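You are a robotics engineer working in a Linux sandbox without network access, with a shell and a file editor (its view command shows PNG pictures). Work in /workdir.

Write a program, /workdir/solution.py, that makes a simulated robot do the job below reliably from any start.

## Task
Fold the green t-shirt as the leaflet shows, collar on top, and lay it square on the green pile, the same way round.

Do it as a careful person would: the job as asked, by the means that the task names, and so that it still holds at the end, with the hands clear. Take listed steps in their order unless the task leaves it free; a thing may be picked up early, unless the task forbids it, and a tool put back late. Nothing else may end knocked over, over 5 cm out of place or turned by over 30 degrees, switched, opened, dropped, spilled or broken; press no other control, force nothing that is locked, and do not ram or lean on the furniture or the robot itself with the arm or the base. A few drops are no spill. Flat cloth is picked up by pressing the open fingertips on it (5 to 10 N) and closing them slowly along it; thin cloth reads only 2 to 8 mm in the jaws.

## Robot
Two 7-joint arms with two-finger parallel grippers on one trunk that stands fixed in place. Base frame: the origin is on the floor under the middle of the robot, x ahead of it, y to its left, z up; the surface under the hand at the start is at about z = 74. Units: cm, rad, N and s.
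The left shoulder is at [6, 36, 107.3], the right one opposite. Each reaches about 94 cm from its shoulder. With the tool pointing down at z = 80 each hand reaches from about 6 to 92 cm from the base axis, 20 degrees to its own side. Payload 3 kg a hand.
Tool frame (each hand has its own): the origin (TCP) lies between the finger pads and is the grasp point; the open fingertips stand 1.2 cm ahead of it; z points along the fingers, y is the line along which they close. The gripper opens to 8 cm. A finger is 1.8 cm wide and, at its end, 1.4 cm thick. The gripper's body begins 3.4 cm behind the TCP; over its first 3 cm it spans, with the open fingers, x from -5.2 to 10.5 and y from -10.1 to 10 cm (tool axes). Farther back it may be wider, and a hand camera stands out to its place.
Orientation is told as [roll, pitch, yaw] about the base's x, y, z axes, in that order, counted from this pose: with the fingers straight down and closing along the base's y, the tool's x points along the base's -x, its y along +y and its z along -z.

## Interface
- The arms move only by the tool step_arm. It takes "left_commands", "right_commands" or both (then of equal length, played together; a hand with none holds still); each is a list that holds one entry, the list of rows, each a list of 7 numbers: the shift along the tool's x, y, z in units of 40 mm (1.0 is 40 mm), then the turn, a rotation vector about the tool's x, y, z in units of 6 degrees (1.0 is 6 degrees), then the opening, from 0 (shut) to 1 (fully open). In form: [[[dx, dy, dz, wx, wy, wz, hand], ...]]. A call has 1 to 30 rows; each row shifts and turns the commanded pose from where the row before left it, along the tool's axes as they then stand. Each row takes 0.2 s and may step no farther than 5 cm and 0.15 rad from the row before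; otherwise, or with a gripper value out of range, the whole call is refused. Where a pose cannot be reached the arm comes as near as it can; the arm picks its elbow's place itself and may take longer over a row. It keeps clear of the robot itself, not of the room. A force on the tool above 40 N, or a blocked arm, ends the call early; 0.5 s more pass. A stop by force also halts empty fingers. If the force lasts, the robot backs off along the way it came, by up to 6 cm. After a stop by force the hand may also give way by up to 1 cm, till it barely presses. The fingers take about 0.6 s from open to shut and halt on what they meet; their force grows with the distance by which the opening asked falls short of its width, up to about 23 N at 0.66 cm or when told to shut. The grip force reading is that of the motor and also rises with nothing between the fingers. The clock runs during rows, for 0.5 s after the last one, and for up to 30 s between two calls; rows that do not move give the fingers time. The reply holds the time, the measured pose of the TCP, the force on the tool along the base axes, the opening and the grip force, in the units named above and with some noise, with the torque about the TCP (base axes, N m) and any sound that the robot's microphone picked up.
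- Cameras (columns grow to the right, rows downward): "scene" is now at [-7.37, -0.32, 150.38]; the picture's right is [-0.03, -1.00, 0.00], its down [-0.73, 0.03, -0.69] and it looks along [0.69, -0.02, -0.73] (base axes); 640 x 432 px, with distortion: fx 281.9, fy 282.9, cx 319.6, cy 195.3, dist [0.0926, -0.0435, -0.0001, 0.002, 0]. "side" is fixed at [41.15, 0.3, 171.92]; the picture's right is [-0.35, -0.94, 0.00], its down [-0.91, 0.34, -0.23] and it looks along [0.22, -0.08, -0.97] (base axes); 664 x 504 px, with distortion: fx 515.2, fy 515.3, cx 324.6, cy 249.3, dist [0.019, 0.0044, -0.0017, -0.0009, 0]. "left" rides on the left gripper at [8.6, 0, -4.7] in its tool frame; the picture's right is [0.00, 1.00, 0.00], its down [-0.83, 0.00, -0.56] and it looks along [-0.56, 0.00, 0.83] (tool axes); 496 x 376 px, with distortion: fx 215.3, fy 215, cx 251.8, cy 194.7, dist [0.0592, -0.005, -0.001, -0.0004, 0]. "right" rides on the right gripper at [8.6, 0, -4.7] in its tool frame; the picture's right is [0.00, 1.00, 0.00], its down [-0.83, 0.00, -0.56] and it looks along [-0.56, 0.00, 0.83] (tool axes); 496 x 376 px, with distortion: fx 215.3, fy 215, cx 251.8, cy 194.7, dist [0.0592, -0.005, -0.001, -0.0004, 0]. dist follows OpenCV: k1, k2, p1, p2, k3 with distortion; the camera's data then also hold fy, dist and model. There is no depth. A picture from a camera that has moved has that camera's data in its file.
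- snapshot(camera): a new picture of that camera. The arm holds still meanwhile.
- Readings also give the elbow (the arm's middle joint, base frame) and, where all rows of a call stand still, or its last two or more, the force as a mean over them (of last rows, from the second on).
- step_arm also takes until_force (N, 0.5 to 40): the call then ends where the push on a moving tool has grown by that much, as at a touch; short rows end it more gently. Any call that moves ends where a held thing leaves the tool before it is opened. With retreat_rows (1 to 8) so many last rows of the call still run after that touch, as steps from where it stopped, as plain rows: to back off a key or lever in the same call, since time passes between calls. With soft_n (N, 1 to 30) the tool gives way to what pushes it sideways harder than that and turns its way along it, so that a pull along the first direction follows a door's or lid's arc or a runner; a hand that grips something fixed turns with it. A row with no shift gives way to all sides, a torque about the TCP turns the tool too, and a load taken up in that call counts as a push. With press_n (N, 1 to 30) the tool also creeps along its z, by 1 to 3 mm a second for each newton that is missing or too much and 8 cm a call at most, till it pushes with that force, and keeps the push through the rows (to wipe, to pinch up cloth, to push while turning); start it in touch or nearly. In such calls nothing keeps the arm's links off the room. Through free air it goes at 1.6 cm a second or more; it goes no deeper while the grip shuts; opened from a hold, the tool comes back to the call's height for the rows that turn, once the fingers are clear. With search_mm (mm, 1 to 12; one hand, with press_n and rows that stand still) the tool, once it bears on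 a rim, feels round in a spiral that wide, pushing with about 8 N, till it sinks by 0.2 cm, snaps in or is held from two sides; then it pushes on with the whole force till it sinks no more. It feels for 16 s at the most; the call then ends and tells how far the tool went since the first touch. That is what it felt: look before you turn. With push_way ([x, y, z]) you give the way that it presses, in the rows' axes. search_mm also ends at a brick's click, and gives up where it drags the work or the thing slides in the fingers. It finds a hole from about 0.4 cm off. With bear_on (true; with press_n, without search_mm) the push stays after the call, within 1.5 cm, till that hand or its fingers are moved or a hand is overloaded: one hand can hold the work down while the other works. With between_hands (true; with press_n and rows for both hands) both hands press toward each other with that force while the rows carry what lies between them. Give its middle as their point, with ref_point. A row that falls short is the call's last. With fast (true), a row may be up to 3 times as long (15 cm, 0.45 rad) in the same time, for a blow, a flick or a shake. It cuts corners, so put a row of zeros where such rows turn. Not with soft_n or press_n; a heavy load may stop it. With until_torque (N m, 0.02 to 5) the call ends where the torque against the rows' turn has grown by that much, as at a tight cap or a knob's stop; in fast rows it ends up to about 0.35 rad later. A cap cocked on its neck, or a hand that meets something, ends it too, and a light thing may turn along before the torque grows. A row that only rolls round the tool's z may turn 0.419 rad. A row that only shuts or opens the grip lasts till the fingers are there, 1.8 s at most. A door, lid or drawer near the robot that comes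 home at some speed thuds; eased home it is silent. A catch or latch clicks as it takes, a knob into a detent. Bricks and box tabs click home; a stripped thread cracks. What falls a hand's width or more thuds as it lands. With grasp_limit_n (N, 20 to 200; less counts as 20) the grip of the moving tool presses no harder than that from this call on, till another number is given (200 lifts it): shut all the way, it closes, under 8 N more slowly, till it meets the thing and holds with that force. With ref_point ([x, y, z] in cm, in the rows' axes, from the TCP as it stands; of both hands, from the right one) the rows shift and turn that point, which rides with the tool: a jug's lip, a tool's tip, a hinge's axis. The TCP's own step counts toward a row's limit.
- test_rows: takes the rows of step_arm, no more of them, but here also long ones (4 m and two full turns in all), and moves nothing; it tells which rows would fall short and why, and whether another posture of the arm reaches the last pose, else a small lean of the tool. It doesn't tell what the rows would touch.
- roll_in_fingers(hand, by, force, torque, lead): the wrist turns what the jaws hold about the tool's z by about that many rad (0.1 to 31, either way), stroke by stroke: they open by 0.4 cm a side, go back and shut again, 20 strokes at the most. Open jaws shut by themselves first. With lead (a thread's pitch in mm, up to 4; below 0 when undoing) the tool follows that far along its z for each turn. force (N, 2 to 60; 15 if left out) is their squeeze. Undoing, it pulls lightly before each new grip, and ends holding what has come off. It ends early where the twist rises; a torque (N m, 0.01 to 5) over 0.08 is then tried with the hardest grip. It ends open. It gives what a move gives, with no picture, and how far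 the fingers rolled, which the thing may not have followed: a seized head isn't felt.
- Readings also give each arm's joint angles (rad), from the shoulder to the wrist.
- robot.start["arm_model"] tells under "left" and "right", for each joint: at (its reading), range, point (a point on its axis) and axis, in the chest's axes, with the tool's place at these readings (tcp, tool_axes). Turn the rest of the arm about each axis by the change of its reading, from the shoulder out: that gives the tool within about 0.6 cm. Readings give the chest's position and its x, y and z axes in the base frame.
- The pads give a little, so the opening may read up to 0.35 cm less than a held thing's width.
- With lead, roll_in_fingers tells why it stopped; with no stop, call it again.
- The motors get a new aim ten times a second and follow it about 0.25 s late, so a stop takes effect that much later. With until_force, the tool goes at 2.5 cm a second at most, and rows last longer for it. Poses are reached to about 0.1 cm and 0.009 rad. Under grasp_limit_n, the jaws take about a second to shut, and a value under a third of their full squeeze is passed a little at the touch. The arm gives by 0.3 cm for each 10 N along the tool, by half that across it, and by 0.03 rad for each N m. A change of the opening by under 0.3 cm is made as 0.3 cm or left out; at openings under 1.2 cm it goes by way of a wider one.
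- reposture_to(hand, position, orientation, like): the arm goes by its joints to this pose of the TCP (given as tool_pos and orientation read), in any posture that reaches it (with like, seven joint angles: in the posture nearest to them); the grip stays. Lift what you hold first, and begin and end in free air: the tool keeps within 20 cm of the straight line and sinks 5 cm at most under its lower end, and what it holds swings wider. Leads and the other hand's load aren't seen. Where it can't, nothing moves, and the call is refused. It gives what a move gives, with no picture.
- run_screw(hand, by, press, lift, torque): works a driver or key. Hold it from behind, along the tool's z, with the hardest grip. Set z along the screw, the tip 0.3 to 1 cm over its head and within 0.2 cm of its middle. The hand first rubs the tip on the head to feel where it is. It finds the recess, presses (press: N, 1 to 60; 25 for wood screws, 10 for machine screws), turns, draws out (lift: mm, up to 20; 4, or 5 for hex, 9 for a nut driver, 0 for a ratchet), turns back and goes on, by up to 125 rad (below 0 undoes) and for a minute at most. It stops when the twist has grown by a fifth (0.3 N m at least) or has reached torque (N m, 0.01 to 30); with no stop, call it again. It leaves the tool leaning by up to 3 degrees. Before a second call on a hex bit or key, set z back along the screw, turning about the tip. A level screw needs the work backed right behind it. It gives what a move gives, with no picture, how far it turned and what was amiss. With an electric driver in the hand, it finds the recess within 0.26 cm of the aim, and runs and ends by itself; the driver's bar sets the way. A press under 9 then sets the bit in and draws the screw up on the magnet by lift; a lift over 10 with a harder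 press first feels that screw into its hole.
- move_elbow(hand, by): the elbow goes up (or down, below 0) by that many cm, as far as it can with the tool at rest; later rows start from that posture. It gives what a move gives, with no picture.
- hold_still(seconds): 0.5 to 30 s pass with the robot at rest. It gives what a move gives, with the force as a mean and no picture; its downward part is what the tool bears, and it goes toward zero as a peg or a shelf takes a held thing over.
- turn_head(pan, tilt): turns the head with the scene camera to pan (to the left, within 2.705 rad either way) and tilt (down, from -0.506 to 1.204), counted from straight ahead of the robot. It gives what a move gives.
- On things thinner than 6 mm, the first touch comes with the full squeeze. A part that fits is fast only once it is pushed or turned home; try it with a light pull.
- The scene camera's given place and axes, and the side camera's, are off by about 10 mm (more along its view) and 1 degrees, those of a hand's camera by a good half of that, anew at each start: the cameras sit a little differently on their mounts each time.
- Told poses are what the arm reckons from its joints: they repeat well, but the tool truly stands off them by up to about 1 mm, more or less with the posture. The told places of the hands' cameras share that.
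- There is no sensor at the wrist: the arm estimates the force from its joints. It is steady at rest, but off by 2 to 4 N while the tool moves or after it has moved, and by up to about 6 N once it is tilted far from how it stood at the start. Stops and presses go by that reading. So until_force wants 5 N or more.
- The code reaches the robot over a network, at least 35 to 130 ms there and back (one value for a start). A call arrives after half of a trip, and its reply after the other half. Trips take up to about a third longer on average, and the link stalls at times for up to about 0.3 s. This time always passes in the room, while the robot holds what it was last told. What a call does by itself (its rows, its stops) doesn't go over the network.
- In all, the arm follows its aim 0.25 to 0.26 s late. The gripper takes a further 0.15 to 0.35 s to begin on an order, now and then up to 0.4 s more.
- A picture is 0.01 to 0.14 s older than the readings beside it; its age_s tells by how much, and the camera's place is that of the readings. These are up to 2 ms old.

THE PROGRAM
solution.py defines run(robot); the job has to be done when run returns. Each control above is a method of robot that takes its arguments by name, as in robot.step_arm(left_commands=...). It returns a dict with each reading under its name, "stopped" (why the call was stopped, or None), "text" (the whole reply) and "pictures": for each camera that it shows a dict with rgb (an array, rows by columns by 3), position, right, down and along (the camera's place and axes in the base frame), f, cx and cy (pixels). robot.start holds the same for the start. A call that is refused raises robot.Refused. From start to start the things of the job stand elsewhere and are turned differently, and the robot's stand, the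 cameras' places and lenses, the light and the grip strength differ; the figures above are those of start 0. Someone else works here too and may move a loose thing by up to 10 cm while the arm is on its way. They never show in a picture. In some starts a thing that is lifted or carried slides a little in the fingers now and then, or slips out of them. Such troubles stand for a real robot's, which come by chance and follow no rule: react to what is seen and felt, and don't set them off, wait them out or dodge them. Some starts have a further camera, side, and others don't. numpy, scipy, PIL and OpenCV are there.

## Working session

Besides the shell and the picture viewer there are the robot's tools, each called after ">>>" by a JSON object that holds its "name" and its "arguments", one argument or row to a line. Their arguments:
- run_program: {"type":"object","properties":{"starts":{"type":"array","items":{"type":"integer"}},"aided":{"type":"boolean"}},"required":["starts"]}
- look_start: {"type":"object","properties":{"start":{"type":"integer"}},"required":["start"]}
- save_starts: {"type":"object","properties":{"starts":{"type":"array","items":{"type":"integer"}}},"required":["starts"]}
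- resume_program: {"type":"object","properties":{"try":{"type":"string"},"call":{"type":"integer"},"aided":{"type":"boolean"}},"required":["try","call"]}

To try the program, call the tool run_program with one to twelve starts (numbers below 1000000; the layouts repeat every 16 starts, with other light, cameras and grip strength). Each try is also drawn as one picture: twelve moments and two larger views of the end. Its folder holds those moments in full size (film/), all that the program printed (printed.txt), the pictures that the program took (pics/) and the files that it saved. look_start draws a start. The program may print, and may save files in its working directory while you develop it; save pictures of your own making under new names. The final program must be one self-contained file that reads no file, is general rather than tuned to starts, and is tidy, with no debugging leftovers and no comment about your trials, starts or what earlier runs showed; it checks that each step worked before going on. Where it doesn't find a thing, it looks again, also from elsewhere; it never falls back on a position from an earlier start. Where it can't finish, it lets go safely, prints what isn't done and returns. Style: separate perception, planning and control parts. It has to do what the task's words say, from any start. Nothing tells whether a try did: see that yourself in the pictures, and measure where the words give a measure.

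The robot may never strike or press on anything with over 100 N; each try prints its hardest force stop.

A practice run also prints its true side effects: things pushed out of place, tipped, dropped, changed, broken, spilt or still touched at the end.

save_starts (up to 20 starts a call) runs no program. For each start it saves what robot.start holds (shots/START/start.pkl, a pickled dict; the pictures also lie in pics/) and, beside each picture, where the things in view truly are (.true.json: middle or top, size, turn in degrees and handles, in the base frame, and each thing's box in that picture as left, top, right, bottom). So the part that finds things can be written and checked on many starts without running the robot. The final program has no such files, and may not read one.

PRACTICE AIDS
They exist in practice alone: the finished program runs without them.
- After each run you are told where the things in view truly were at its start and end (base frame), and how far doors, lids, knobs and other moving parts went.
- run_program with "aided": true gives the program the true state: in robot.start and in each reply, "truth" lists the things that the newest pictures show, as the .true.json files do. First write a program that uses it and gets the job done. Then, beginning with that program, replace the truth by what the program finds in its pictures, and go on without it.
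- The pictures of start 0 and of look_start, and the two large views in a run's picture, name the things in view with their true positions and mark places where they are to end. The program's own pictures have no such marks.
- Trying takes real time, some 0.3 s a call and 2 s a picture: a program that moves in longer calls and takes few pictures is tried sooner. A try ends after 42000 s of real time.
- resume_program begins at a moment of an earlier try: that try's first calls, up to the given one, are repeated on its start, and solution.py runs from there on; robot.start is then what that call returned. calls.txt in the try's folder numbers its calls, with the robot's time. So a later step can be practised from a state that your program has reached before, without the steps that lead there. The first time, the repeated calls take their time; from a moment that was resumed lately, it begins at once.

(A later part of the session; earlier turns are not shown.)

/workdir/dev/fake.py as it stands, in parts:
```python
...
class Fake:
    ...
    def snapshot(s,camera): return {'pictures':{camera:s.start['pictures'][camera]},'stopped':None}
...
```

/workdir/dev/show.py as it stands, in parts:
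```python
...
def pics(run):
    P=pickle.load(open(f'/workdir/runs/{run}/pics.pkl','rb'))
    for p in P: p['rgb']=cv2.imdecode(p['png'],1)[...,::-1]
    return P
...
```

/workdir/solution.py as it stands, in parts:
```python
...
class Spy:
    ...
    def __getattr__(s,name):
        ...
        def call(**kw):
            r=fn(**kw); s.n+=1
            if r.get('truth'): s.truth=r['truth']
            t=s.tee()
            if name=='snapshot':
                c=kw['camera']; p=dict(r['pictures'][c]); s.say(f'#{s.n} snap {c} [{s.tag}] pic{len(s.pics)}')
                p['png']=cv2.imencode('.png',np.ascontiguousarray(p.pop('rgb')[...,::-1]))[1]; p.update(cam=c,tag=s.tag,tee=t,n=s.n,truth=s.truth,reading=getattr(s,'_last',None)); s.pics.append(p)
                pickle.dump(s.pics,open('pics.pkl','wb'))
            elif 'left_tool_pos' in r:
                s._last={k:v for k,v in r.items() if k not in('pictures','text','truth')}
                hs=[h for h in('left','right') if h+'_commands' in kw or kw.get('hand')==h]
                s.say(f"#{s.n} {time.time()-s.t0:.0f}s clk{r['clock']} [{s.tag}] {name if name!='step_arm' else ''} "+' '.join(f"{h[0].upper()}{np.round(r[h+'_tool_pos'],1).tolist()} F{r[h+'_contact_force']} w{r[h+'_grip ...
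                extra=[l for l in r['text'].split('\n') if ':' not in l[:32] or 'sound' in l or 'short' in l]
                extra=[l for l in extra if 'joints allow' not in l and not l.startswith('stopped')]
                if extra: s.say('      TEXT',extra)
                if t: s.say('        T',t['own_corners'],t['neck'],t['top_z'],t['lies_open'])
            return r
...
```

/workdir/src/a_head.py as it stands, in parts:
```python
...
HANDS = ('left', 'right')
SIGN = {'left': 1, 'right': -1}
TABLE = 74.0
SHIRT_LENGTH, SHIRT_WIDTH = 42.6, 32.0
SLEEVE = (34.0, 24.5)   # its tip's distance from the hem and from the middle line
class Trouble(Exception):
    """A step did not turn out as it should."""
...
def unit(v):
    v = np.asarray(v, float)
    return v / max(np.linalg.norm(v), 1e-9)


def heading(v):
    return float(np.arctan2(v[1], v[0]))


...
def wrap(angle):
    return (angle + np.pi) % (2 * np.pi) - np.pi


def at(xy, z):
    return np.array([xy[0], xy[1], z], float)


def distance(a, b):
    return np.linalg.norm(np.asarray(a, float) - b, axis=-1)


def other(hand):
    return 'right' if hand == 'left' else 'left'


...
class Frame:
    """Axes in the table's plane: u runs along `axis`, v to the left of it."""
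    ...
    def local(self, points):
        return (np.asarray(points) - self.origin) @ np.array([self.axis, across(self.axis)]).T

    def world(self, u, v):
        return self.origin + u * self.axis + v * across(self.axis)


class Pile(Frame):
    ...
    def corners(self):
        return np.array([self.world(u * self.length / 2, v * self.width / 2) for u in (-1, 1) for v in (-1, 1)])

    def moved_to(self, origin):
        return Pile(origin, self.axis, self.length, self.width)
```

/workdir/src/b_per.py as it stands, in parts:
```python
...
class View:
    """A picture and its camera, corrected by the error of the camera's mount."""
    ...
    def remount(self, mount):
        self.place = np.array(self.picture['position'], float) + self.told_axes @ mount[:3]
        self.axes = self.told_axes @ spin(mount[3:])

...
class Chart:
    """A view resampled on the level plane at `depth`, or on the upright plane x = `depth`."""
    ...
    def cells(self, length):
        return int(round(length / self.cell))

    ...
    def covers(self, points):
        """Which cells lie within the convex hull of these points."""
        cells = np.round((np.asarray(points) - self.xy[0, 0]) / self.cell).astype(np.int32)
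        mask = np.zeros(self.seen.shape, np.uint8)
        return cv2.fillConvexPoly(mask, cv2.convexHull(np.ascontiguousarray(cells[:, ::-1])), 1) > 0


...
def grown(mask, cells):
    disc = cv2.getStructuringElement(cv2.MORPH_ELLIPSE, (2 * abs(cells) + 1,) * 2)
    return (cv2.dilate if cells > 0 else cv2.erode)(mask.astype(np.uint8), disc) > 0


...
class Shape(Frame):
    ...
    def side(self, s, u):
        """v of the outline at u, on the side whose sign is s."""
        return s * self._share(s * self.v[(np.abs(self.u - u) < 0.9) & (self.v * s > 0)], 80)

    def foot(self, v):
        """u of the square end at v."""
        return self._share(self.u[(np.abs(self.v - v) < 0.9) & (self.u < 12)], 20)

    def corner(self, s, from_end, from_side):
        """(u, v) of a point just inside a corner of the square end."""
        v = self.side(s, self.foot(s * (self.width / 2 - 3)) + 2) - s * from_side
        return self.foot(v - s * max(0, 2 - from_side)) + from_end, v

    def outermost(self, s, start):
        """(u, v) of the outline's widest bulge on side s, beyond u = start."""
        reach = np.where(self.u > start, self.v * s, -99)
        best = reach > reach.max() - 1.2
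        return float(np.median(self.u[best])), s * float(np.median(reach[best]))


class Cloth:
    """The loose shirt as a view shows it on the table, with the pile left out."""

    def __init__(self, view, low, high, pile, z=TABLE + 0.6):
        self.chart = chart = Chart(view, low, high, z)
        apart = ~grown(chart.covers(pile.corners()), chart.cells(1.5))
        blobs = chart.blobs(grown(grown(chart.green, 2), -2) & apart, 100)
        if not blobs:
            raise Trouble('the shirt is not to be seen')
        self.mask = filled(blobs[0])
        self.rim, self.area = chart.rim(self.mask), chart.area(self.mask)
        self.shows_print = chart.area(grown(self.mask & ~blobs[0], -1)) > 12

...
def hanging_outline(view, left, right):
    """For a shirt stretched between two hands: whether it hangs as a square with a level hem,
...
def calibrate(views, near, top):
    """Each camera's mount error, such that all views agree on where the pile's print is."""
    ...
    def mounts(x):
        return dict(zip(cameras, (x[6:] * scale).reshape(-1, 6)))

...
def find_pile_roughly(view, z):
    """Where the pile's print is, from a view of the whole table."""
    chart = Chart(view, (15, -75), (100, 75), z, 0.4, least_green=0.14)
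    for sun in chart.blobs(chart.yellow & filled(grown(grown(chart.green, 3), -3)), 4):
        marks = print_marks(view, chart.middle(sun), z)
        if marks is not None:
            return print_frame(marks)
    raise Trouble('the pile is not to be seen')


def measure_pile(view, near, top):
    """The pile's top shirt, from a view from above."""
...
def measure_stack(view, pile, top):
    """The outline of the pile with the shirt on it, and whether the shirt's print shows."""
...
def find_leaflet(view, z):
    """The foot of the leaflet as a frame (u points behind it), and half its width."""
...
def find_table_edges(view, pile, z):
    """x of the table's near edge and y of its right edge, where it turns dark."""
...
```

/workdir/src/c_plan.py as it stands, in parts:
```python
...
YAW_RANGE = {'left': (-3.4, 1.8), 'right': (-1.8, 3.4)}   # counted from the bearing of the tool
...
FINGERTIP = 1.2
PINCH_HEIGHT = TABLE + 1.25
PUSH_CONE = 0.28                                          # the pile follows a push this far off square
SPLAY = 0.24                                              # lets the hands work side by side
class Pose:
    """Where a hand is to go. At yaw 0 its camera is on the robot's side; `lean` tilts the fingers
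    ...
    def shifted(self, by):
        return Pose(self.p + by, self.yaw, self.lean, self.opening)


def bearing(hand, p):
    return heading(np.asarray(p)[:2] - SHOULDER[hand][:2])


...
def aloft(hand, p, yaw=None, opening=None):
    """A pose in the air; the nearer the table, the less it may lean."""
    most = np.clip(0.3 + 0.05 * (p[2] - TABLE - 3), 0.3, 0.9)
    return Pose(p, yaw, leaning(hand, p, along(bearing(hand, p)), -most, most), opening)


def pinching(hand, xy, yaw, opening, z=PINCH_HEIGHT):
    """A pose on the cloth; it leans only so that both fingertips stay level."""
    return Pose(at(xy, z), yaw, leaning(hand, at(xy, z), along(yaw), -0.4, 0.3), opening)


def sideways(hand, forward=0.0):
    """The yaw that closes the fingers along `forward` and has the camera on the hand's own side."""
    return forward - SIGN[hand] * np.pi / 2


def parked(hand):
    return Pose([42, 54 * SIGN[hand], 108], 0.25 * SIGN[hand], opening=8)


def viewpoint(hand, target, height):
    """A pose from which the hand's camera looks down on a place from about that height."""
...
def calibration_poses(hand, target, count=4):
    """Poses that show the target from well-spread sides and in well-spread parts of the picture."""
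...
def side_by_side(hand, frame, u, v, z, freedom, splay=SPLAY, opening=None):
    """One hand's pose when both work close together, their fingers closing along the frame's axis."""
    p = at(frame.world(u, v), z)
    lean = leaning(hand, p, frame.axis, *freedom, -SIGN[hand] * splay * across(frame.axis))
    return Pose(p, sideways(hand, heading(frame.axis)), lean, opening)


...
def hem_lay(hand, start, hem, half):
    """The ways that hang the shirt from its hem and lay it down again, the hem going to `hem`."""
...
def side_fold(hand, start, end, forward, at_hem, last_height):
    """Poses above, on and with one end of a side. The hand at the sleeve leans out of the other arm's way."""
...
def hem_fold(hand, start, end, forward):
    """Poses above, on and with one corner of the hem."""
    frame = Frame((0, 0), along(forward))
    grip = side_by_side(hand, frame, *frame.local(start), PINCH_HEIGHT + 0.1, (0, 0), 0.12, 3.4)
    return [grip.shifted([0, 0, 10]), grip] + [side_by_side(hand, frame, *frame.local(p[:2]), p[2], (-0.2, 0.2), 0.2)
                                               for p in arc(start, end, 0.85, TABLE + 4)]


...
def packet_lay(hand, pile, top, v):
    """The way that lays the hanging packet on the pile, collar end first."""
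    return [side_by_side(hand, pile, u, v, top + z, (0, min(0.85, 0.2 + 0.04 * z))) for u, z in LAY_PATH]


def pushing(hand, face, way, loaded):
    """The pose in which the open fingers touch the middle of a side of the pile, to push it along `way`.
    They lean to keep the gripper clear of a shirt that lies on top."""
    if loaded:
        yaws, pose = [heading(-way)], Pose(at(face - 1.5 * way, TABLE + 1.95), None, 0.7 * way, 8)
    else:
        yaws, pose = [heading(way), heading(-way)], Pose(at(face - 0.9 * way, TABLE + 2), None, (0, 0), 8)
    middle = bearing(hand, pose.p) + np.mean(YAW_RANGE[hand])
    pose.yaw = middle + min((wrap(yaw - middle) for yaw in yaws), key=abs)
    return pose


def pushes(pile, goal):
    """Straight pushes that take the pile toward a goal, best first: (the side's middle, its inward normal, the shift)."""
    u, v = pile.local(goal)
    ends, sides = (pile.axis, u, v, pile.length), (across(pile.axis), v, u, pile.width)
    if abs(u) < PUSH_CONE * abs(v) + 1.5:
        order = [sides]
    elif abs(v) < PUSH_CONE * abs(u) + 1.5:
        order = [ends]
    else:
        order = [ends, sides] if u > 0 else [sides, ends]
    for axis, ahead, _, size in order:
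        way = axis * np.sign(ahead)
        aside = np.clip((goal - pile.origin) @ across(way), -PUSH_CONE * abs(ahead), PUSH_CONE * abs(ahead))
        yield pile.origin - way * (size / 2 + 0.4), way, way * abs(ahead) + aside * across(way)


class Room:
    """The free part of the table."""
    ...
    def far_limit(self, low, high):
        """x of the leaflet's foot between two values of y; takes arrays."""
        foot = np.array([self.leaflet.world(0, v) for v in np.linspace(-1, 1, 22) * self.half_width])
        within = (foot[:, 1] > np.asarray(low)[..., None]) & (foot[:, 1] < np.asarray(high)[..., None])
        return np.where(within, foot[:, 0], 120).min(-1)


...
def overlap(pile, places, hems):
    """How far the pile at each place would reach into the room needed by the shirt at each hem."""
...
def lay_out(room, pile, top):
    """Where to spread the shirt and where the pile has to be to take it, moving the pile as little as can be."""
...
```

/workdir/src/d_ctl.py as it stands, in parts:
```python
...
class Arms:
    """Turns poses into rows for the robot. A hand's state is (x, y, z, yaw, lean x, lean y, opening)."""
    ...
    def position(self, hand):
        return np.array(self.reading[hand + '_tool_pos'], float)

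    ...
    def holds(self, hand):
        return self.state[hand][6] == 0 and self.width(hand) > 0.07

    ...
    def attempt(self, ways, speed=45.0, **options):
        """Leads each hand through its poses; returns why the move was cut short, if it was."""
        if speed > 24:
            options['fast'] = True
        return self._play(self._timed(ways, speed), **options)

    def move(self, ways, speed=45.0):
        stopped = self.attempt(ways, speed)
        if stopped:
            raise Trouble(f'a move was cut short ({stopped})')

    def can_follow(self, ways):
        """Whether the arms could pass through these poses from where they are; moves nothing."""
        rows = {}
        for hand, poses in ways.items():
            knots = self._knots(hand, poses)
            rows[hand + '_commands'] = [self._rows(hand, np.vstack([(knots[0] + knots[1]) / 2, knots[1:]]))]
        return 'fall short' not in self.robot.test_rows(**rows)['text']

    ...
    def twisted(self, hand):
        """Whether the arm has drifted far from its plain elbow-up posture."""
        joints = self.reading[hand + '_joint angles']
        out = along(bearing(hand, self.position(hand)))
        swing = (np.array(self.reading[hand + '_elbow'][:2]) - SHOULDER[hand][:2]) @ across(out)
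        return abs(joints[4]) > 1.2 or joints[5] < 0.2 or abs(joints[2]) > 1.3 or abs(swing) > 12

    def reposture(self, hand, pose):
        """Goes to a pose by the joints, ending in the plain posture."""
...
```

View /tmp/a.png

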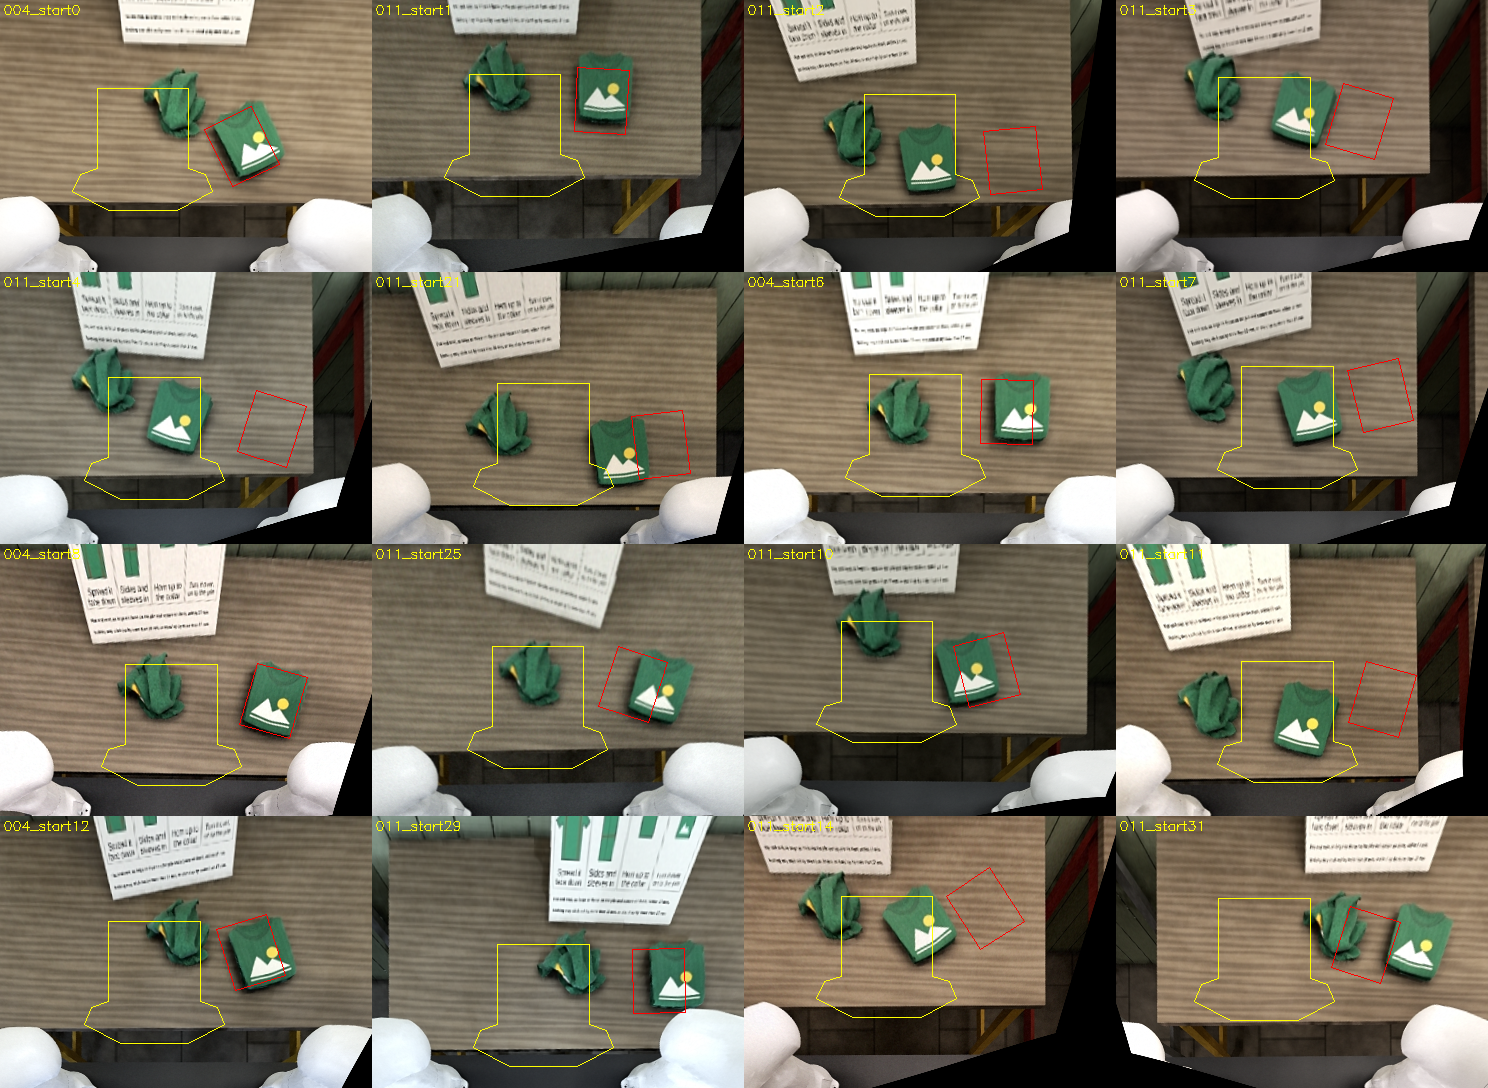

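```bash
cd /workdir/src; cat > e_job.py <<'E'
# ---------------------------------------------------------------- the job

class Job:
    """The steps of the job, each of which looks, acts and checks."""

    def __init__(self, robot):
        self.robot, self.arms, self.mounts = robot, Arms(robot), {}
        self.top = self.pile = self.home = self.room = self.hem = self.pile_place = None
        self.laid = False

    # ---- moving about and looking

    def view(self, camera):
        time.sleep(0.15)
        return View(self.robot.snapshot(camera=camera)['pictures'][camera], camera, self.mounts.get(camera))

    def raised(self, hand, z=TABLE + 13):
        pose = self.arms.pose(hand)
        return pose.shifted([0, 0, max(0, z - pose.p[2])])

    def fly(self, goals):
        """Takes empty hands to poses high over the table, by way of a better posture where one is needed."""
        ways = {}
        for hand, goal in goals.items():
            if distance(goal.p, self.arms.position(hand)) > 1 or self.arms.twisted(hand):
                clear = self.raised(hand, TABLE + 22)
                ways[hand] = [aloft(hand, clear.p + at(8 * unit(goal.p - clear.p)[:2], 0)), goal]
        if ways and any(self.arms.twisted(hand) for hand in ways):
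            self.arms.attempt({hand: [self.raised(hand, TABLE + 20)] for hand in ways})
        elif not ways or not self.arms.attempt(ways, 60):
            return
        for hand in sorted(ways, key=lambda hand: -abs(goals[hand].p[1])):
            self.arms.reposture(hand, goals[hand])

    def look(self, hand, target, height=42):
        goals = {hand: viewpoint(hand, target, height)}
        if not self.arms.holds(other(hand)):
            goals[other(hand)] = parked(other(hand))
        self.fly(goals)
        return self.view(hand)

    def see_cloth(self, hand, target, height=42):
        low, high = (max(self.room.near_edge - 12, 8), target[1] - 45), (target[0] + 35, target[1] + 45)
        return Cloth(self.look(hand, target, height), low, high, self.pile)

    def see_spread(self, back=21):
        return self.see_cloth('left', self.hem - [back, 0])

    # ---- gripping

    def check_hold(self, hands):
        if not all(self.arms.holds(hand) for hand in hands):
            raise Trouble('the cloth is not between the fingers')

    def carry(self, ways, speed):
        self.arms.move(ways, speed)
        self.check_hold(ways)

    def let_go(self, hands):
        self.arms.grip(hands, 3)
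        self.arms.attempt({hand: [self.arms.pose(hand).shifted([0, 0, 9])] for hand in hands}, 24)

    def pinch(self, approaches):
        """Presses the open fingertips on the cloth and closes them; takes each hand's pose above and on the cloth.
        Returns whether every hand has got hold."""
        self.arms.move({hand: [self.raised(hand), above, grip.shifted([0, 0, 2.8])]
                        for hand, (above, grip) in approaches.items()})
        self.arms.move({hand: [grip] for hand, (_, grip) in approaches.items()}, 4.5)
        self.arms.grip(approaches, 0)
        if all(self.arms.holds(hand) for hand in approaches):
            return True
        self.let_go(approaches)
        return False

    def pinch_by_touch(self, hand, grip, start):
        """As pinch, for cloth of unknown thickness that is no higher than `start`."""
        self.arms.move({hand: [self.raised(hand), grip.shifted([0, 0, TABLE + 17 - grip.p[2]]),
                               grip.shifted([0, 0, start + FINGERTIP - grip.p[2]])]})
        self.arms.attempt({hand: [grip]}, 2.5, until_force=7)
        self.arms.grip([hand], 0)
        self.arms.move({hand: [self.arms.pose(hand).shifted([0, 0, 5])]}, 20)
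        return self.arms.holds(hand)

    def set_down(self):
        """Lowers whatever the hands hold to the table, lets go and clears the hands."""
        holding = [hand for hand in HANDS if self.arms.holds(hand)]
        if holding and self.hem is not None:
            ways = {}
            for hand in holding:
                p = self.arms.position(hand)
                place = [self.rope_x(), self.hem[1] + 10 * SIGN[hand] * len(holding)]
                ways[hand] = [aloft(hand, at(place, max(p[2], TABLE + 20))), aloft(hand, at(place, TABLE + 8))]
            self.arms.attempt(ways, 20)
        self.let_go(HANDS)
        self.fly({hand: parked(hand) for hand in HANDS})

    # ---- getting to know the table

    def find_pile(self):
        self.fly({hand: parked(hand) for hand in HANDS})
        for pan in (None, 0.0, -0.45, 0.45):
            if pan is not None:
                self.robot.turn_head(pan=pan, tilt=0.85)
            view = self.view('scene')
            try:
                return view, find_pile_roughly(view, TABLE + 4)
            except Trouble:
                continue
        raise Trouble('the pile is not to be seen')

    def feel_top(self, place):
        touch = pinching('right', place, bearing('right', place), 2, TABLE + 2)
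        self.arms.move({'right': [touch.shifted([0, 0, 18]), touch.shifted([0, 0, 8])]})
        self.arms.attempt({'right': [touch]}, 2.5, until_force=6)
        top = self.arms.position('right')[2] - FINGERTIP
        self.arms.move({'right': [touch.shifted([0, 0, 18])]})
        if top < TABLE + 1.5:
            raise Trouble('the pile is not where it was seen')
        return top

    def survey(self):
        """Finds the pile, tunes the cameras on its print, and decides where to work."""
        self.mounts = {}
        _, rough = self.find_pile()
        near = rough.world(3, 0)
        self.top = self.feel_top(near)
        overview, views = self.find_pile()[0], []
        for hand in ('right', 'left'):
            for pose in calibration_poses(hand, at(near, self.top)):
                self.fly({hand: pose, other(hand): parked(other(hand))})
                views.append(self.view(hand))
        self.mounts = calibrate([overview] + views, near, self.top)
        overview.remount(self.mounts['scene'])
        self.pile = measure_pile(self.look('right', near, 38), near, self.top)
        self.home = self.pile.origin
        self.room = Room(*find_table_edges(overview, self.home, TABLE), *find_leaflet(overview, TABLE))
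        self.hem, self.pile_place = lay_out(self.room, self.pile, self.top)

    # ---- sliding the pile

    def see_pile(self):
        view = self.look('right', self.pile.origin, 38)
        if self.laid:
            rim = self.pile.local(measure_stack(view, self.pile, self.top)[0])
            self.pile = self.pile.moved_to(self.pile.world(*np.percentile(rim, [3, 97], axis=0).mean(0)))
        else:
            self.pile = measure_pile(view, self.pile.origin, self.top)

    def check_pile(self):
        """Looks at the pile again; if someone has moved it, that is where it belongs now."""
        before = self.pile.origin
        self.see_pile()
        if distance(before, self.pile.origin) > 3:
            self.home = self.home + self.pile.origin - before
            self.pile_place = lay_out(self.room, self.pile, self.top)[1]

    def push_pile(self, goal):
        for (face, way, shift), hand in itertools.product(pushes(self.pile, goal), ('right', 'left')):
            for touch in pushing(hand, face, way, self.laid):
                ready, end = touch.shifted(at(-2.5 * way, 0)), touch.shifted(at(shift, 0))
                approach = [ready.shifted([0, 0, 14]), ready.shifted([0, 0, 2])]
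                self.fly({other(hand): parked(other(hand))})
                if self.arms.can_follow({hand: approach + [touch, end]}):
                    self.arms.move({hand: approach})
                    self.arms.move({hand: [ready, touch, end]}, 9)
                    self.arms.attempt({hand: [end.shifted(at(-2.5 * way, 0.7)), end.shifted(at(-3.5 * way, 13))]}, 20)
                    self.pile = self.pile.moved_to(self.pile.origin + shift)
                    return
        raise Trouble('the pile cannot be pushed from any side')

    def slide_pile(self, goal, within):
        for _ in range(4):
            if distance(self.pile.origin, goal) < within:
                return
            self.push_pile(goal)
            self.see_pile()
        if distance(self.pile.origin, goal) > within + 1:
            raise Trouble('the pile does not go where it is pushed')

    def make_room(self):
        if overlap(self.pile, self.pile.origin[None], self.hem[None]).max() > 1:
            self.slide_pile(self.pile_place, 2)

    # ---- step 1: spreading the shirt face down

    def rope_x(self):
        return float(np.clip(self.hem[0] - 20, 42, 52))

    def trail(self, height, length):
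        """The left hand lets the shirt hang, then trails it leftward so that its lowest part lies out to the right."""
        start = np.array([self.rope_x(), self.hem[1] - 14])
        self.carry({'left': [self.raised('left', TABLE + 18), aloft('left', at(start, TABLE + height))]}, 40)
        self.arms.grip(['left'], 0)
        self.carry({'left': [aloft('left', at(start + [0, length], TABLE + max(6, height + 4 - length)))]}, 28)

    def draw_out(self):
        """Takes the shirt anywhere and lays it out long, which brings one of its ends to light."""
        self.fly({hand: parked(hand) for hand in HANDS})
        for deep in (False, True, True):
            if self.laid:
                place = self.pile.origin
            else:
                near = Cloth(self.view('scene'), (self.room.near_edge, -70), (100, 70), self.pile, TABLE + 3, self.room).middle()
                place = Cloth(self.look('left', near, 36), near - 25, near + 25, self.pile, TABLE + 3, self.room).middle()
            roomy = self.room.far_limit(place[1] - 12, place[1] + 12) > place[0] + 11
            grip = pinching('left', place, -0.6 if roomy else 0, 8, PINCH_HEIGHT if deep else TABLE + 4.4)
            if self.pinch_by_touch('left', grip, TABLE + 9):
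                self.laid = False
                self.trail(46, 42)
                self.arms.grip(['left'], 7)
                return
            self.fly({'left': parked('left')})
        raise Trouble('the shirt cannot be picked up')

    def take_end(self, hand, way):
        """Pinches the part of the shirt that lies farthest along `way`."""
        for _ in range(3):
            tip = self.see_cloth(hand, np.array([self.rope_x(), self.hem[1] - 6]), 34).tip(way)
            if self.pinch_by_touch(hand, pinching(hand, tip, sideways(hand), 3.4, PINCH_HEIGHT - 0.2), TABLE + 3):
                return
        raise Trouble('an end of the shirt cannot be picked up')

    def stretch(self):
        """Holds the shirt up taut between the hands and tells how it hangs."""
        def apart(half):
            return {hand: [aloft(hand, np.array([self.rope_x(), self.hem[1] + SIGN[hand] * half, TABLE + 44]))]
                    for hand in HANDS}

        self.carry(apart(14), 35)
        self.arms.attempt(apart(28), 2.5, until_force=5.5)
        self.check_hold(HANDS)
        return hanging_outline(self.view('scene'), self.arms.position('left'), self.arms.position('right'))

    def lay_from_top(self, drop):
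        """Lays the stretched shirt down toward the robot, so that its lower end lies where the hem is to be."""
        first = self.hem[0] - 1
        last = max(first - drop - 3, 31)
        ways = {}
        for hand in HANDS:
            y = self.arms.position(hand)[1] - 0.8 * SIGN[hand]
            stops = (first, drop + 2), (first - 12, drop - 9), (last, max(3, drop + 1 - first + last))
            ways[hand] = [aloft(hand, np.array([x, y, TABLE + z])) for x, z in stops]
        self.carry(ways, 22)
        self.let_go(HANDS)

    def hang_by_sleeves(self):
        """From one end in the left hand, gets a sleeve into each hand and lays the shirt down. Returns whether it did."""
        for bias in (-0.55, 0.2, -0.9):
            self.trail(56, 34)
            self.take_end('right', unit([bias, -1]))
            square, drop, lowest = self.stretch()
            left_has_hem = drop > 25 and lowest > 0.6
            if square or left_has_hem or bias == -0.9:
                self.lay_from_top(max(drop, 25))
                return square
            self.arms.grip(['right'], 4)
            self.fly({'right': parked('right')})

    def hem_shape(self, cloth, straight):
        shape = cloth.shape(Frame(self.hem, (-1, 0)), straight)
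        if abs(shape.width - SHIRT_WIDTH) > 4 or shape.axis[0] > -0.9 or abs(shape.skew) > 0.25:
            raise Trouble('the hem does not lie open')
        return shape

    def lay_from_hem(self, cloth):
        """Lifts the shirt by the corners of its hem and lays it down again, which smooths it."""
        shape = self.hem_shape(cloth, (2, 12))
        spots = {hand: shape.world(*shape.corner(-SIGN[hand], 0.6, 1.6)) for hand in HANDS}
        grips = {hand: pinching(hand, spot, sideways(hand, heading(-shape.axis)), 3.2) for hand, spot in spots.items()}
        if self.pinch({hand: (grip.shifted([0, 0, 10]), grip) for hand, grip in grips.items()}):
            half = max(distance(*spots.values()), SHIRT_WIDTH - 3.4) / 2
            ways = {hand: hem_lay(hand, spot, self.hem, half) for hand, spot in spots.items()}
            self.carry({hand: way[0] for hand, way in ways.items()}, 30)
            self.carry({hand: way[1] for hand, way in ways.items()}, 22)
            self.let_go(HANDS)

    def is_smooth(self, shape):
        seen_length = min(SHIRT_LENGTH, shape.origin[0] - self.room.near_edge + 1)
        return (abs(shape.width - SHIRT_WIDTH) < 1.6 and shape.scatter < 0.9 and abs(shape.skew) < 0.06
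                and shape.length > seen_length - 2
                and all(abs(shape.outermost(s, 22)[1]) > SLEEVE[1] - 4 for s in (1, -1)))

    def spread(self):
        """Returns the outline of the shirt once it lies smooth and face down with its collar toward the robot."""
        self.draw_out()
        for _ in range(4):
            self.take_end('left', np.array([0.0, -1.0]))
            if not self.hang_by_sleeves():
                continue
            cloth = self.see_spread()
            for _ in range(4):
                self.lay_from_hem(cloth)
                cloth = self.see_spread()
                if cloth.shows_print:
                    break
                shape = self.hem_shape(cloth, (3, 20))
                if self.is_smooth(shape):
                    return shape
        raise Trouble('the shirt does not come to lie smooth and face down')

    # ---- steps 2 and 3: sides and sleeves in, hem up

    def turn_edge(self, plan, shape, straight, speed):
        """Pinches and turns over an edge as `plan` has it for the shirt's outline; looks again after a miss."""
        for _ in range(3):
            ways = plan(shape)
            if self.pinch({hand: way[:2] for hand, way in ways.items()}):
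                self.carry({hand: way[2:] for hand, way in ways.items()}, speed)
                return self.let_go(HANDS)
            shape = self.see_spread().shape(shape, straight)
        raise Trouble('an edge of the shirt cannot be picked up')

    def fold_side(self, shape, hem_hand, width, last_height):
        """Folds in the side of the given hand, with its sleeve, so that `width` is left."""
        s = -SIGN[hem_hand]

        def plan(shape):
            line = s * (width + FOLD_LOSS - shape.width / 2)
            u, v = shape.outermost(s, 22)
            on_table = shape.world(u, v)[0] - self.room.near_edge - 1.2
            spots = {hem_hand: shape.corner(s, 1.7, 0.7),
                     other(hem_hand): (u, v - s * 0.9) if on_table > 0 else (u + on_table, shape.side(s, u + on_table) - s * 0.9)}
            return {hand: side_fold(hand, shape.world(u, v), shape.world(u, 2 * line - v), heading(-shape.axis),
                                    hand == hem_hand, TABLE + 2.1 if hand == hem_hand else last_height)
                    for hand, (u, v) in spots.items()}

        self.turn_edge(plan, shape, (3, 20), 20)
        shape = self.see_spread().shape(shape, (3, 20))
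        if abs(shape.width - width) > 1.8 or abs(shape.outermost(s, 0)[1]) > shape.width / 2 + 1.8:
            raise Trouble('a side of the shirt is not folded in neatly')
        return shape

    def fold_hem(self, strip):
        def plan(shape):
            overhangs = shape.world(SHIRT_LENGTH, 0)[0] < self.room.near_edge + 1
            line = (SHIRT_LENGTH if overhangs else shape.length) - self.pile.length - 1.0
            spots = {hand: shape.corner(-SIGN[hand], 0.8, 1.9) for hand in HANDS}
            return {hand: hem_fold(hand, shape.world(u, np.sign(v) * max(abs(v), 7)),
                                   shape.world(2 * line - u, np.sign(v) * max(abs(v), 7)), heading(-shape.axis))
                    for hand, (u, v) in spots.items()}

        self.turn_edge(plan, strip, (3, 20), 23)
        packet = self.see_packet(strip)
        if abs(packet.width - self.pile.width - 1) > 2.2 or abs(packet.origin[0] - strip.origin[0] + 20) > 3:
            raise Trouble('the hem is not folded up neatly')
        return packet

    def see_packet(self, guess):
        return self.see_cloth('left', self.hem - [29, 0], 34).shape(guess, (2.5, 13))

    # ---- step 4: turning it over on to the pile

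    def turn_over(self, packet):
        self.check_pile()
        self.slide_pile(self.pile_place, 1.5)
        self.fly({hand: parked(hand) for hand in HANDS})
        for _ in range(3):
            frame = Frame(packet.origin, -packet.axis)
            grips = {hand: side_by_side(hand, frame, -packet.foot(-7 * SIGN[hand]) - 1.2, 7 * SIGN[hand], TABLE + 1.85,
                                        (0, 0), opening=4.6) for hand in HANDS}
            if self.pinch({hand: (grip.shifted([0, 3 * SIGN[hand], 10]), grip) for hand, grip in grips.items()}):
                break
            packet = self.see_packet(packet)
        else:
            raise Trouble('the folded shirt cannot be picked up')
        back = min(12, frame.origin[0] - 36)
        self.carry({hand: [side_by_side(hand, frame, u, 7 * SIGN[hand], TABLE + z, (-0.2, 0.6))
                           for u, z in ((-1 - back / 4, 9), (-back, 24), (-back, 32))] for hand in HANDS}, 23)
        ways = {hand: packet_lay(hand, self.pile, self.top, 7 * SIGN[hand]) for hand in HANDS}
        self.carry({hand: way[:1] for hand, way in ways.items()}, 23)
        self.arms.grip(HANDS, 0)
        self.carry({hand: way[1:] for hand, way in ways.items()}, 15)
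        self.arms.grip(HANDS, 3)
        self.laid = True
        self.arms.attempt({hand: [way[-1].shifted(at(-1.5 * self.pile.axis, 3.5)), way[-1].shifted(at(-self.pile.axis, 12))]
                           for hand, way in ways.items()}, 20)

    def check_stack(self):
        rim, shows_print = measure_stack(self.look('right', self.pile.origin, 42), self.pile, self.top)
        sticks_out = (np.abs(self.pile.local(rim)) - [self.pile.length / 2, self.pile.width / 2]).max()
        if not shows_print or sticks_out > 3.5:
            raise Trouble('the shirt does not lie square on the pile')

    def fold_and_stack(self):
        self.make_room()
        width = self.pile.width + 0.1
        shape = self.spread()
        shape = self.fold_side(shape, 'right', (shape.width + width) / 2, TABLE + 2.4)
        strip = self.fold_side(shape, 'left', width, TABLE + 3.2)
        self.turn_over(self.fold_hem(strip))
        self.check_stack()

    def persist(self, step, tries, undone):
        """Runs a step until it succeeds, clearing the hands after each failure. Returns whether it did."""
        for _ in range(tries):
            try:
                step()
                return True
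            except (Trouble, self.robot.Refused) as trouble:
                print(f'{step.__name__}: {trouble}')
                try:
                    self.set_down()
                except (Trouble, self.robot.Refused):
                    break
        print(f'Not done: {undone}.')
        return False

    def put_pile_back(self):
        self.slide_pile(self.home, 2.2)

    def clear_hands(self):
        self.fly({hand: parked(hand) for hand in HANDS})


def run(robot):
    job = Job(robot)
    if job.persist(job.survey, 3, 'the shirt is not folded, as the pile or the leaflet was not found'):
        job.persist(job.fold_and_stack, 4, 'the shirt does not lie neatly folded on the pile')
        job.persist(job.put_pile_back, 2, 'the pile is not back in its place')
    job.persist(job.clear_hands, 1, 'the hands are not clear')
E
python3 - <<'E'
s=open('c_plan.py').read()
a=s.index('def pushing('); b=s.index('def pushes(')
s=s[:a]+'''def pushing(hand, face, way, loaded):
    """Poses in which the open fingers touch the middle of a side of the pile, to push it along `way`.
    They lean to keep the gripper clear of a shirt that lies on top."""
    p = at(face - 1.5 * way, TABLE + 1.95) if loaded else at(face - 0.9 * way, TABLE + 2)
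    middle = bearing(hand, p) + np.mean(YAW_RANGE[hand])
    turns = [wrap(heading(w) - middle) for w in ([-way] if loaded else [way, -way])]
    return [Pose(p, middle + turn, 0.7 * way * loaded, 8) for turn in sorted(turns, key=abs)]


'''+s[b:]
s=s.replace("PUSH_CONE =","FOLD_LOSS = 0.7                                           # what the bend of a fold takes from its width\nPUSH_CONE =")
open('c_plan.py','w').write(s)
s=open('b_per.py').read()
s=s.replace('''z=TABLE + 0.6):
        self.chart = chart = Chart(view, low, high, z)
        apart = ~grown(chart.covers(pile.corners()), chart.cells(1.5))
''','''leaflet, z=TABLE + 0.6):
        wide = view.camera == 'scene'
        self.chart = chart = Chart(view, low, high, z, 0.5 if wide else 0.2, least_green=0.14 if wide else 0.06)
        apart = ~grown(chart.covers(pile.corners()), chart.cells(3 if wide else 1.2)) & (leaflet.local(chart.xy)[..., 0] < 6)
''')
open('b_per.py','w').write(s)
s=open('e_job.py').read()
s=s.replace("low, high, self.pile)","low, high, self.pile, self.room.leaflet)").replace("self.pile, TABLE + 3, self.room)","self.pile, self.room.leaflet, TABLE + 3)")
open('e_job.py','w').write(s)
E
cat > ../dev/zdev.py <<'E'


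# ======================= dev only
import pickle, traceback, inspect, time
START=None
class Stop(BaseException): pass
class Spy:
    def __init__(s, robot):
        s._r=robot; s.start=robot.start; s.Refused=robot.Refused; s.t0=time.time(); s.n=0; s.f=open('log.txt','w'); s.truth=robot.start.get('truth'); s.pics=[]; s.job=None; s._last=robot.start; s._tee=None; s.data={}
    def say(s,*a): print(*a,file=s.f); s.f.flush()
    def tag(s):
        f=inspect.currentframe(); names=[]
        while f:
            if isinstance(f.f_locals.get('self'),Job) and f.f_code.co_name not in('persist','fold_and_stack','view','look','carry','see_cloth'): names.append(f.f_code.co_name)
            f=f.f_back
        return '/'.join(names[::-1][:4])
    def dump(s): pickle.dump(s.pics,open('pics.pkl','wb')); pickle.dump(s.data,open('data.pkl','wb'))
    def __getattr__(s,name):
        if name.startswith('_'): raise AttributeError(name)
        fn=getattr(s._r,name)
        def call(**kw):
            try: r=fn(**kw)
            except s.Refused as e:
                s.n+=1; s.say(f'#{s.n} REFUSED {name} [{s.tag()}] {str(e)[:200]}'); raise
            s.n+=1
            if r.get('truth'): s.truth=r['truth']
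            for t in s.truth or []:
                if t['name']=='green t-shirt': s._tee=t
            if name=='snapshot':
                c=kw['camera']; p=dict(r['pictures'][c]); s.say(f'#{s.n} snap {c} [{s.tag()}] pic{len(s.pics)}')
                p['png']=cv2.imencode('.jpg',np.ascontiguousarray(p.pop('rgb')[...,::-1]),[1,97])[1]
                p.update(cam=c,tag=s.tag(),tee=s._tee,n=s.n,truth=s.truth,mount=s.job.mounts.get(c) if s.job else None,reading={k:v for k,v in s._last.items() if k not in('pictures','text','truth','arm_model')}); s.pics.append(p)
            elif name=='test_rows': s.say(f'#{s.n} test [{s.tag()}]',r['text'][:150])
            elif 'left_tool_pos' in r:
                s._last=r
                hs=[h for h in('left','right') if h+'_commands' in kw or kw.get('hand')==h]
                s.say(f"#{s.n} {time.time()-s.t0:.0f}s clk{r['clock']} [{s.tag()}] {name if name!='step_arm' else ''} "+' '.join(f"{h[0].upper()}{np.round(r[h+'_tool_pos'],1).tolist()} F{r[h+'_contact_force']} w{r[h+'_gripper_width']} q{np.round(r[h+'_joint angles'],1).tolist()}".replace(', ',',') for h in hs)+(f" STOP {r['stopped'][:110]}" if r['stopped'] else ''))
                extra=[l for l in r['text'].split('\n') if ':' not in l[:32] or 'sound' in l or 'short' in l or 'reach' in l]
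                extra=[l[:200] for l in extra if 'joints allow' not in l and not l.startswith('stopped')]
                if extra: s.say('      TEXT',extra)
            return r
        return call
def _brief(x):
    if isinstance(x,Shape): return f"Shape o{x.origin.round(1)} a{np.degrees(heading(-x.axis)):.1f} w{x.width:.1f} l{x.length:.1f} sc{x.scatter:.2f} sk{x.skew:.2f} out{[np.round(x.outermost(k,min(22,x.length/2)),1).tolist() for k in(1,-1)]}"
    if isinstance(x,Pile): return f"Pile {x.origin.round(1)} a{np.degrees(heading(x.axis)):.1f} {x.length:.1f}x{x.width:.1f}"
    if isinstance(x,tuple): return str([_brief(y) for y in x])
    if isinstance(x,np.ndarray): return str(x.round(1).tolist()) if x.size<9 else 'arr'
    return str(round(x,2) if isinstance(x,float) else x)[:150]
def _watch(S,owner,name):
    fn=owner[name] if isinstance(owner,dict) else getattr(owner,name)
    def w(*a,**k):
        r=fn(*a,**k); S.say('   >>',name,_brief(r)); return r
    w.__name__=name
    if isinstance(owner,dict): owner[name]=w
    else: setattr(owner,name,w)
_run=run; _Job_init=Job.__init__; _Tr_init=Trouble.__init__
def run(robot):
    S=Spy(robot)
    def init(self,r): _Job_init(self,r); S.job=self
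    Job.__init__=init
    troubles=[]
    def tinit(self,m): _Tr_init(self,m); S.say('   !! TROUBLE',m); troubles.append(m)
    Trouble.__init__=tinit
    for n in('measure_pile','hanging_outline','lay_out','find_table_edges'): _watch(S,globals(),n)
    for n in('shape','tip','middle'): _watch(S,Cloth,n)
    for n in('feel_top','is_smooth'): _watch(S,Job,n)
    globals()['print']=lambda *a,**k:(S.f.write(' '.join(map(str,a))+'\n'),S.f.flush())
    try: dev(S)
    except Stop: S.say('DEV STOP')
    except Exception: S.say('EXC',traceback.format_exc())
    j=S.job
    if j is not None: S.data.update({k:(v if k not in('pile','room') or v is None else {a:(vars(b) if isinstance(b,Frame) else b) for a,b in vars(v).items()}) for k,v in vars(j).items() if k not in('robot','arms')})
    S.dump()
E
cat > ../dev/v1.py <<'E'
def dev(S):
    job=Job(S)
    if job.persist(job.survey,2,'survey'):
        job.persist(job.fold_and_stack,1,'fold')
        job.persist(job.put_pile_back,1,'back')
        job.look('right',job.pile.origin,42)
E
cat > ../dev/mk.sh <<'E'
#!/bin/sh
cd /workdir/src
if [ -z "$1" ]; then cat a_head.py b_per.py c_plan.py d_ctl.py e_job.py > ../solution.py
else cat a_head.py b_per.py c_plan.py d_ctl.py e_job.py ../dev/zdev.py ../dev/$1.py > ../solution.py; fi
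python3 -c "compile(open('/workdir/solution.py').read(),'s','exec')"
E
chmod +x ../dev/mk.sh; ../dev/mk.sh v1; wc -l ../solution.py
```

```text
1268 ../solution.py
```

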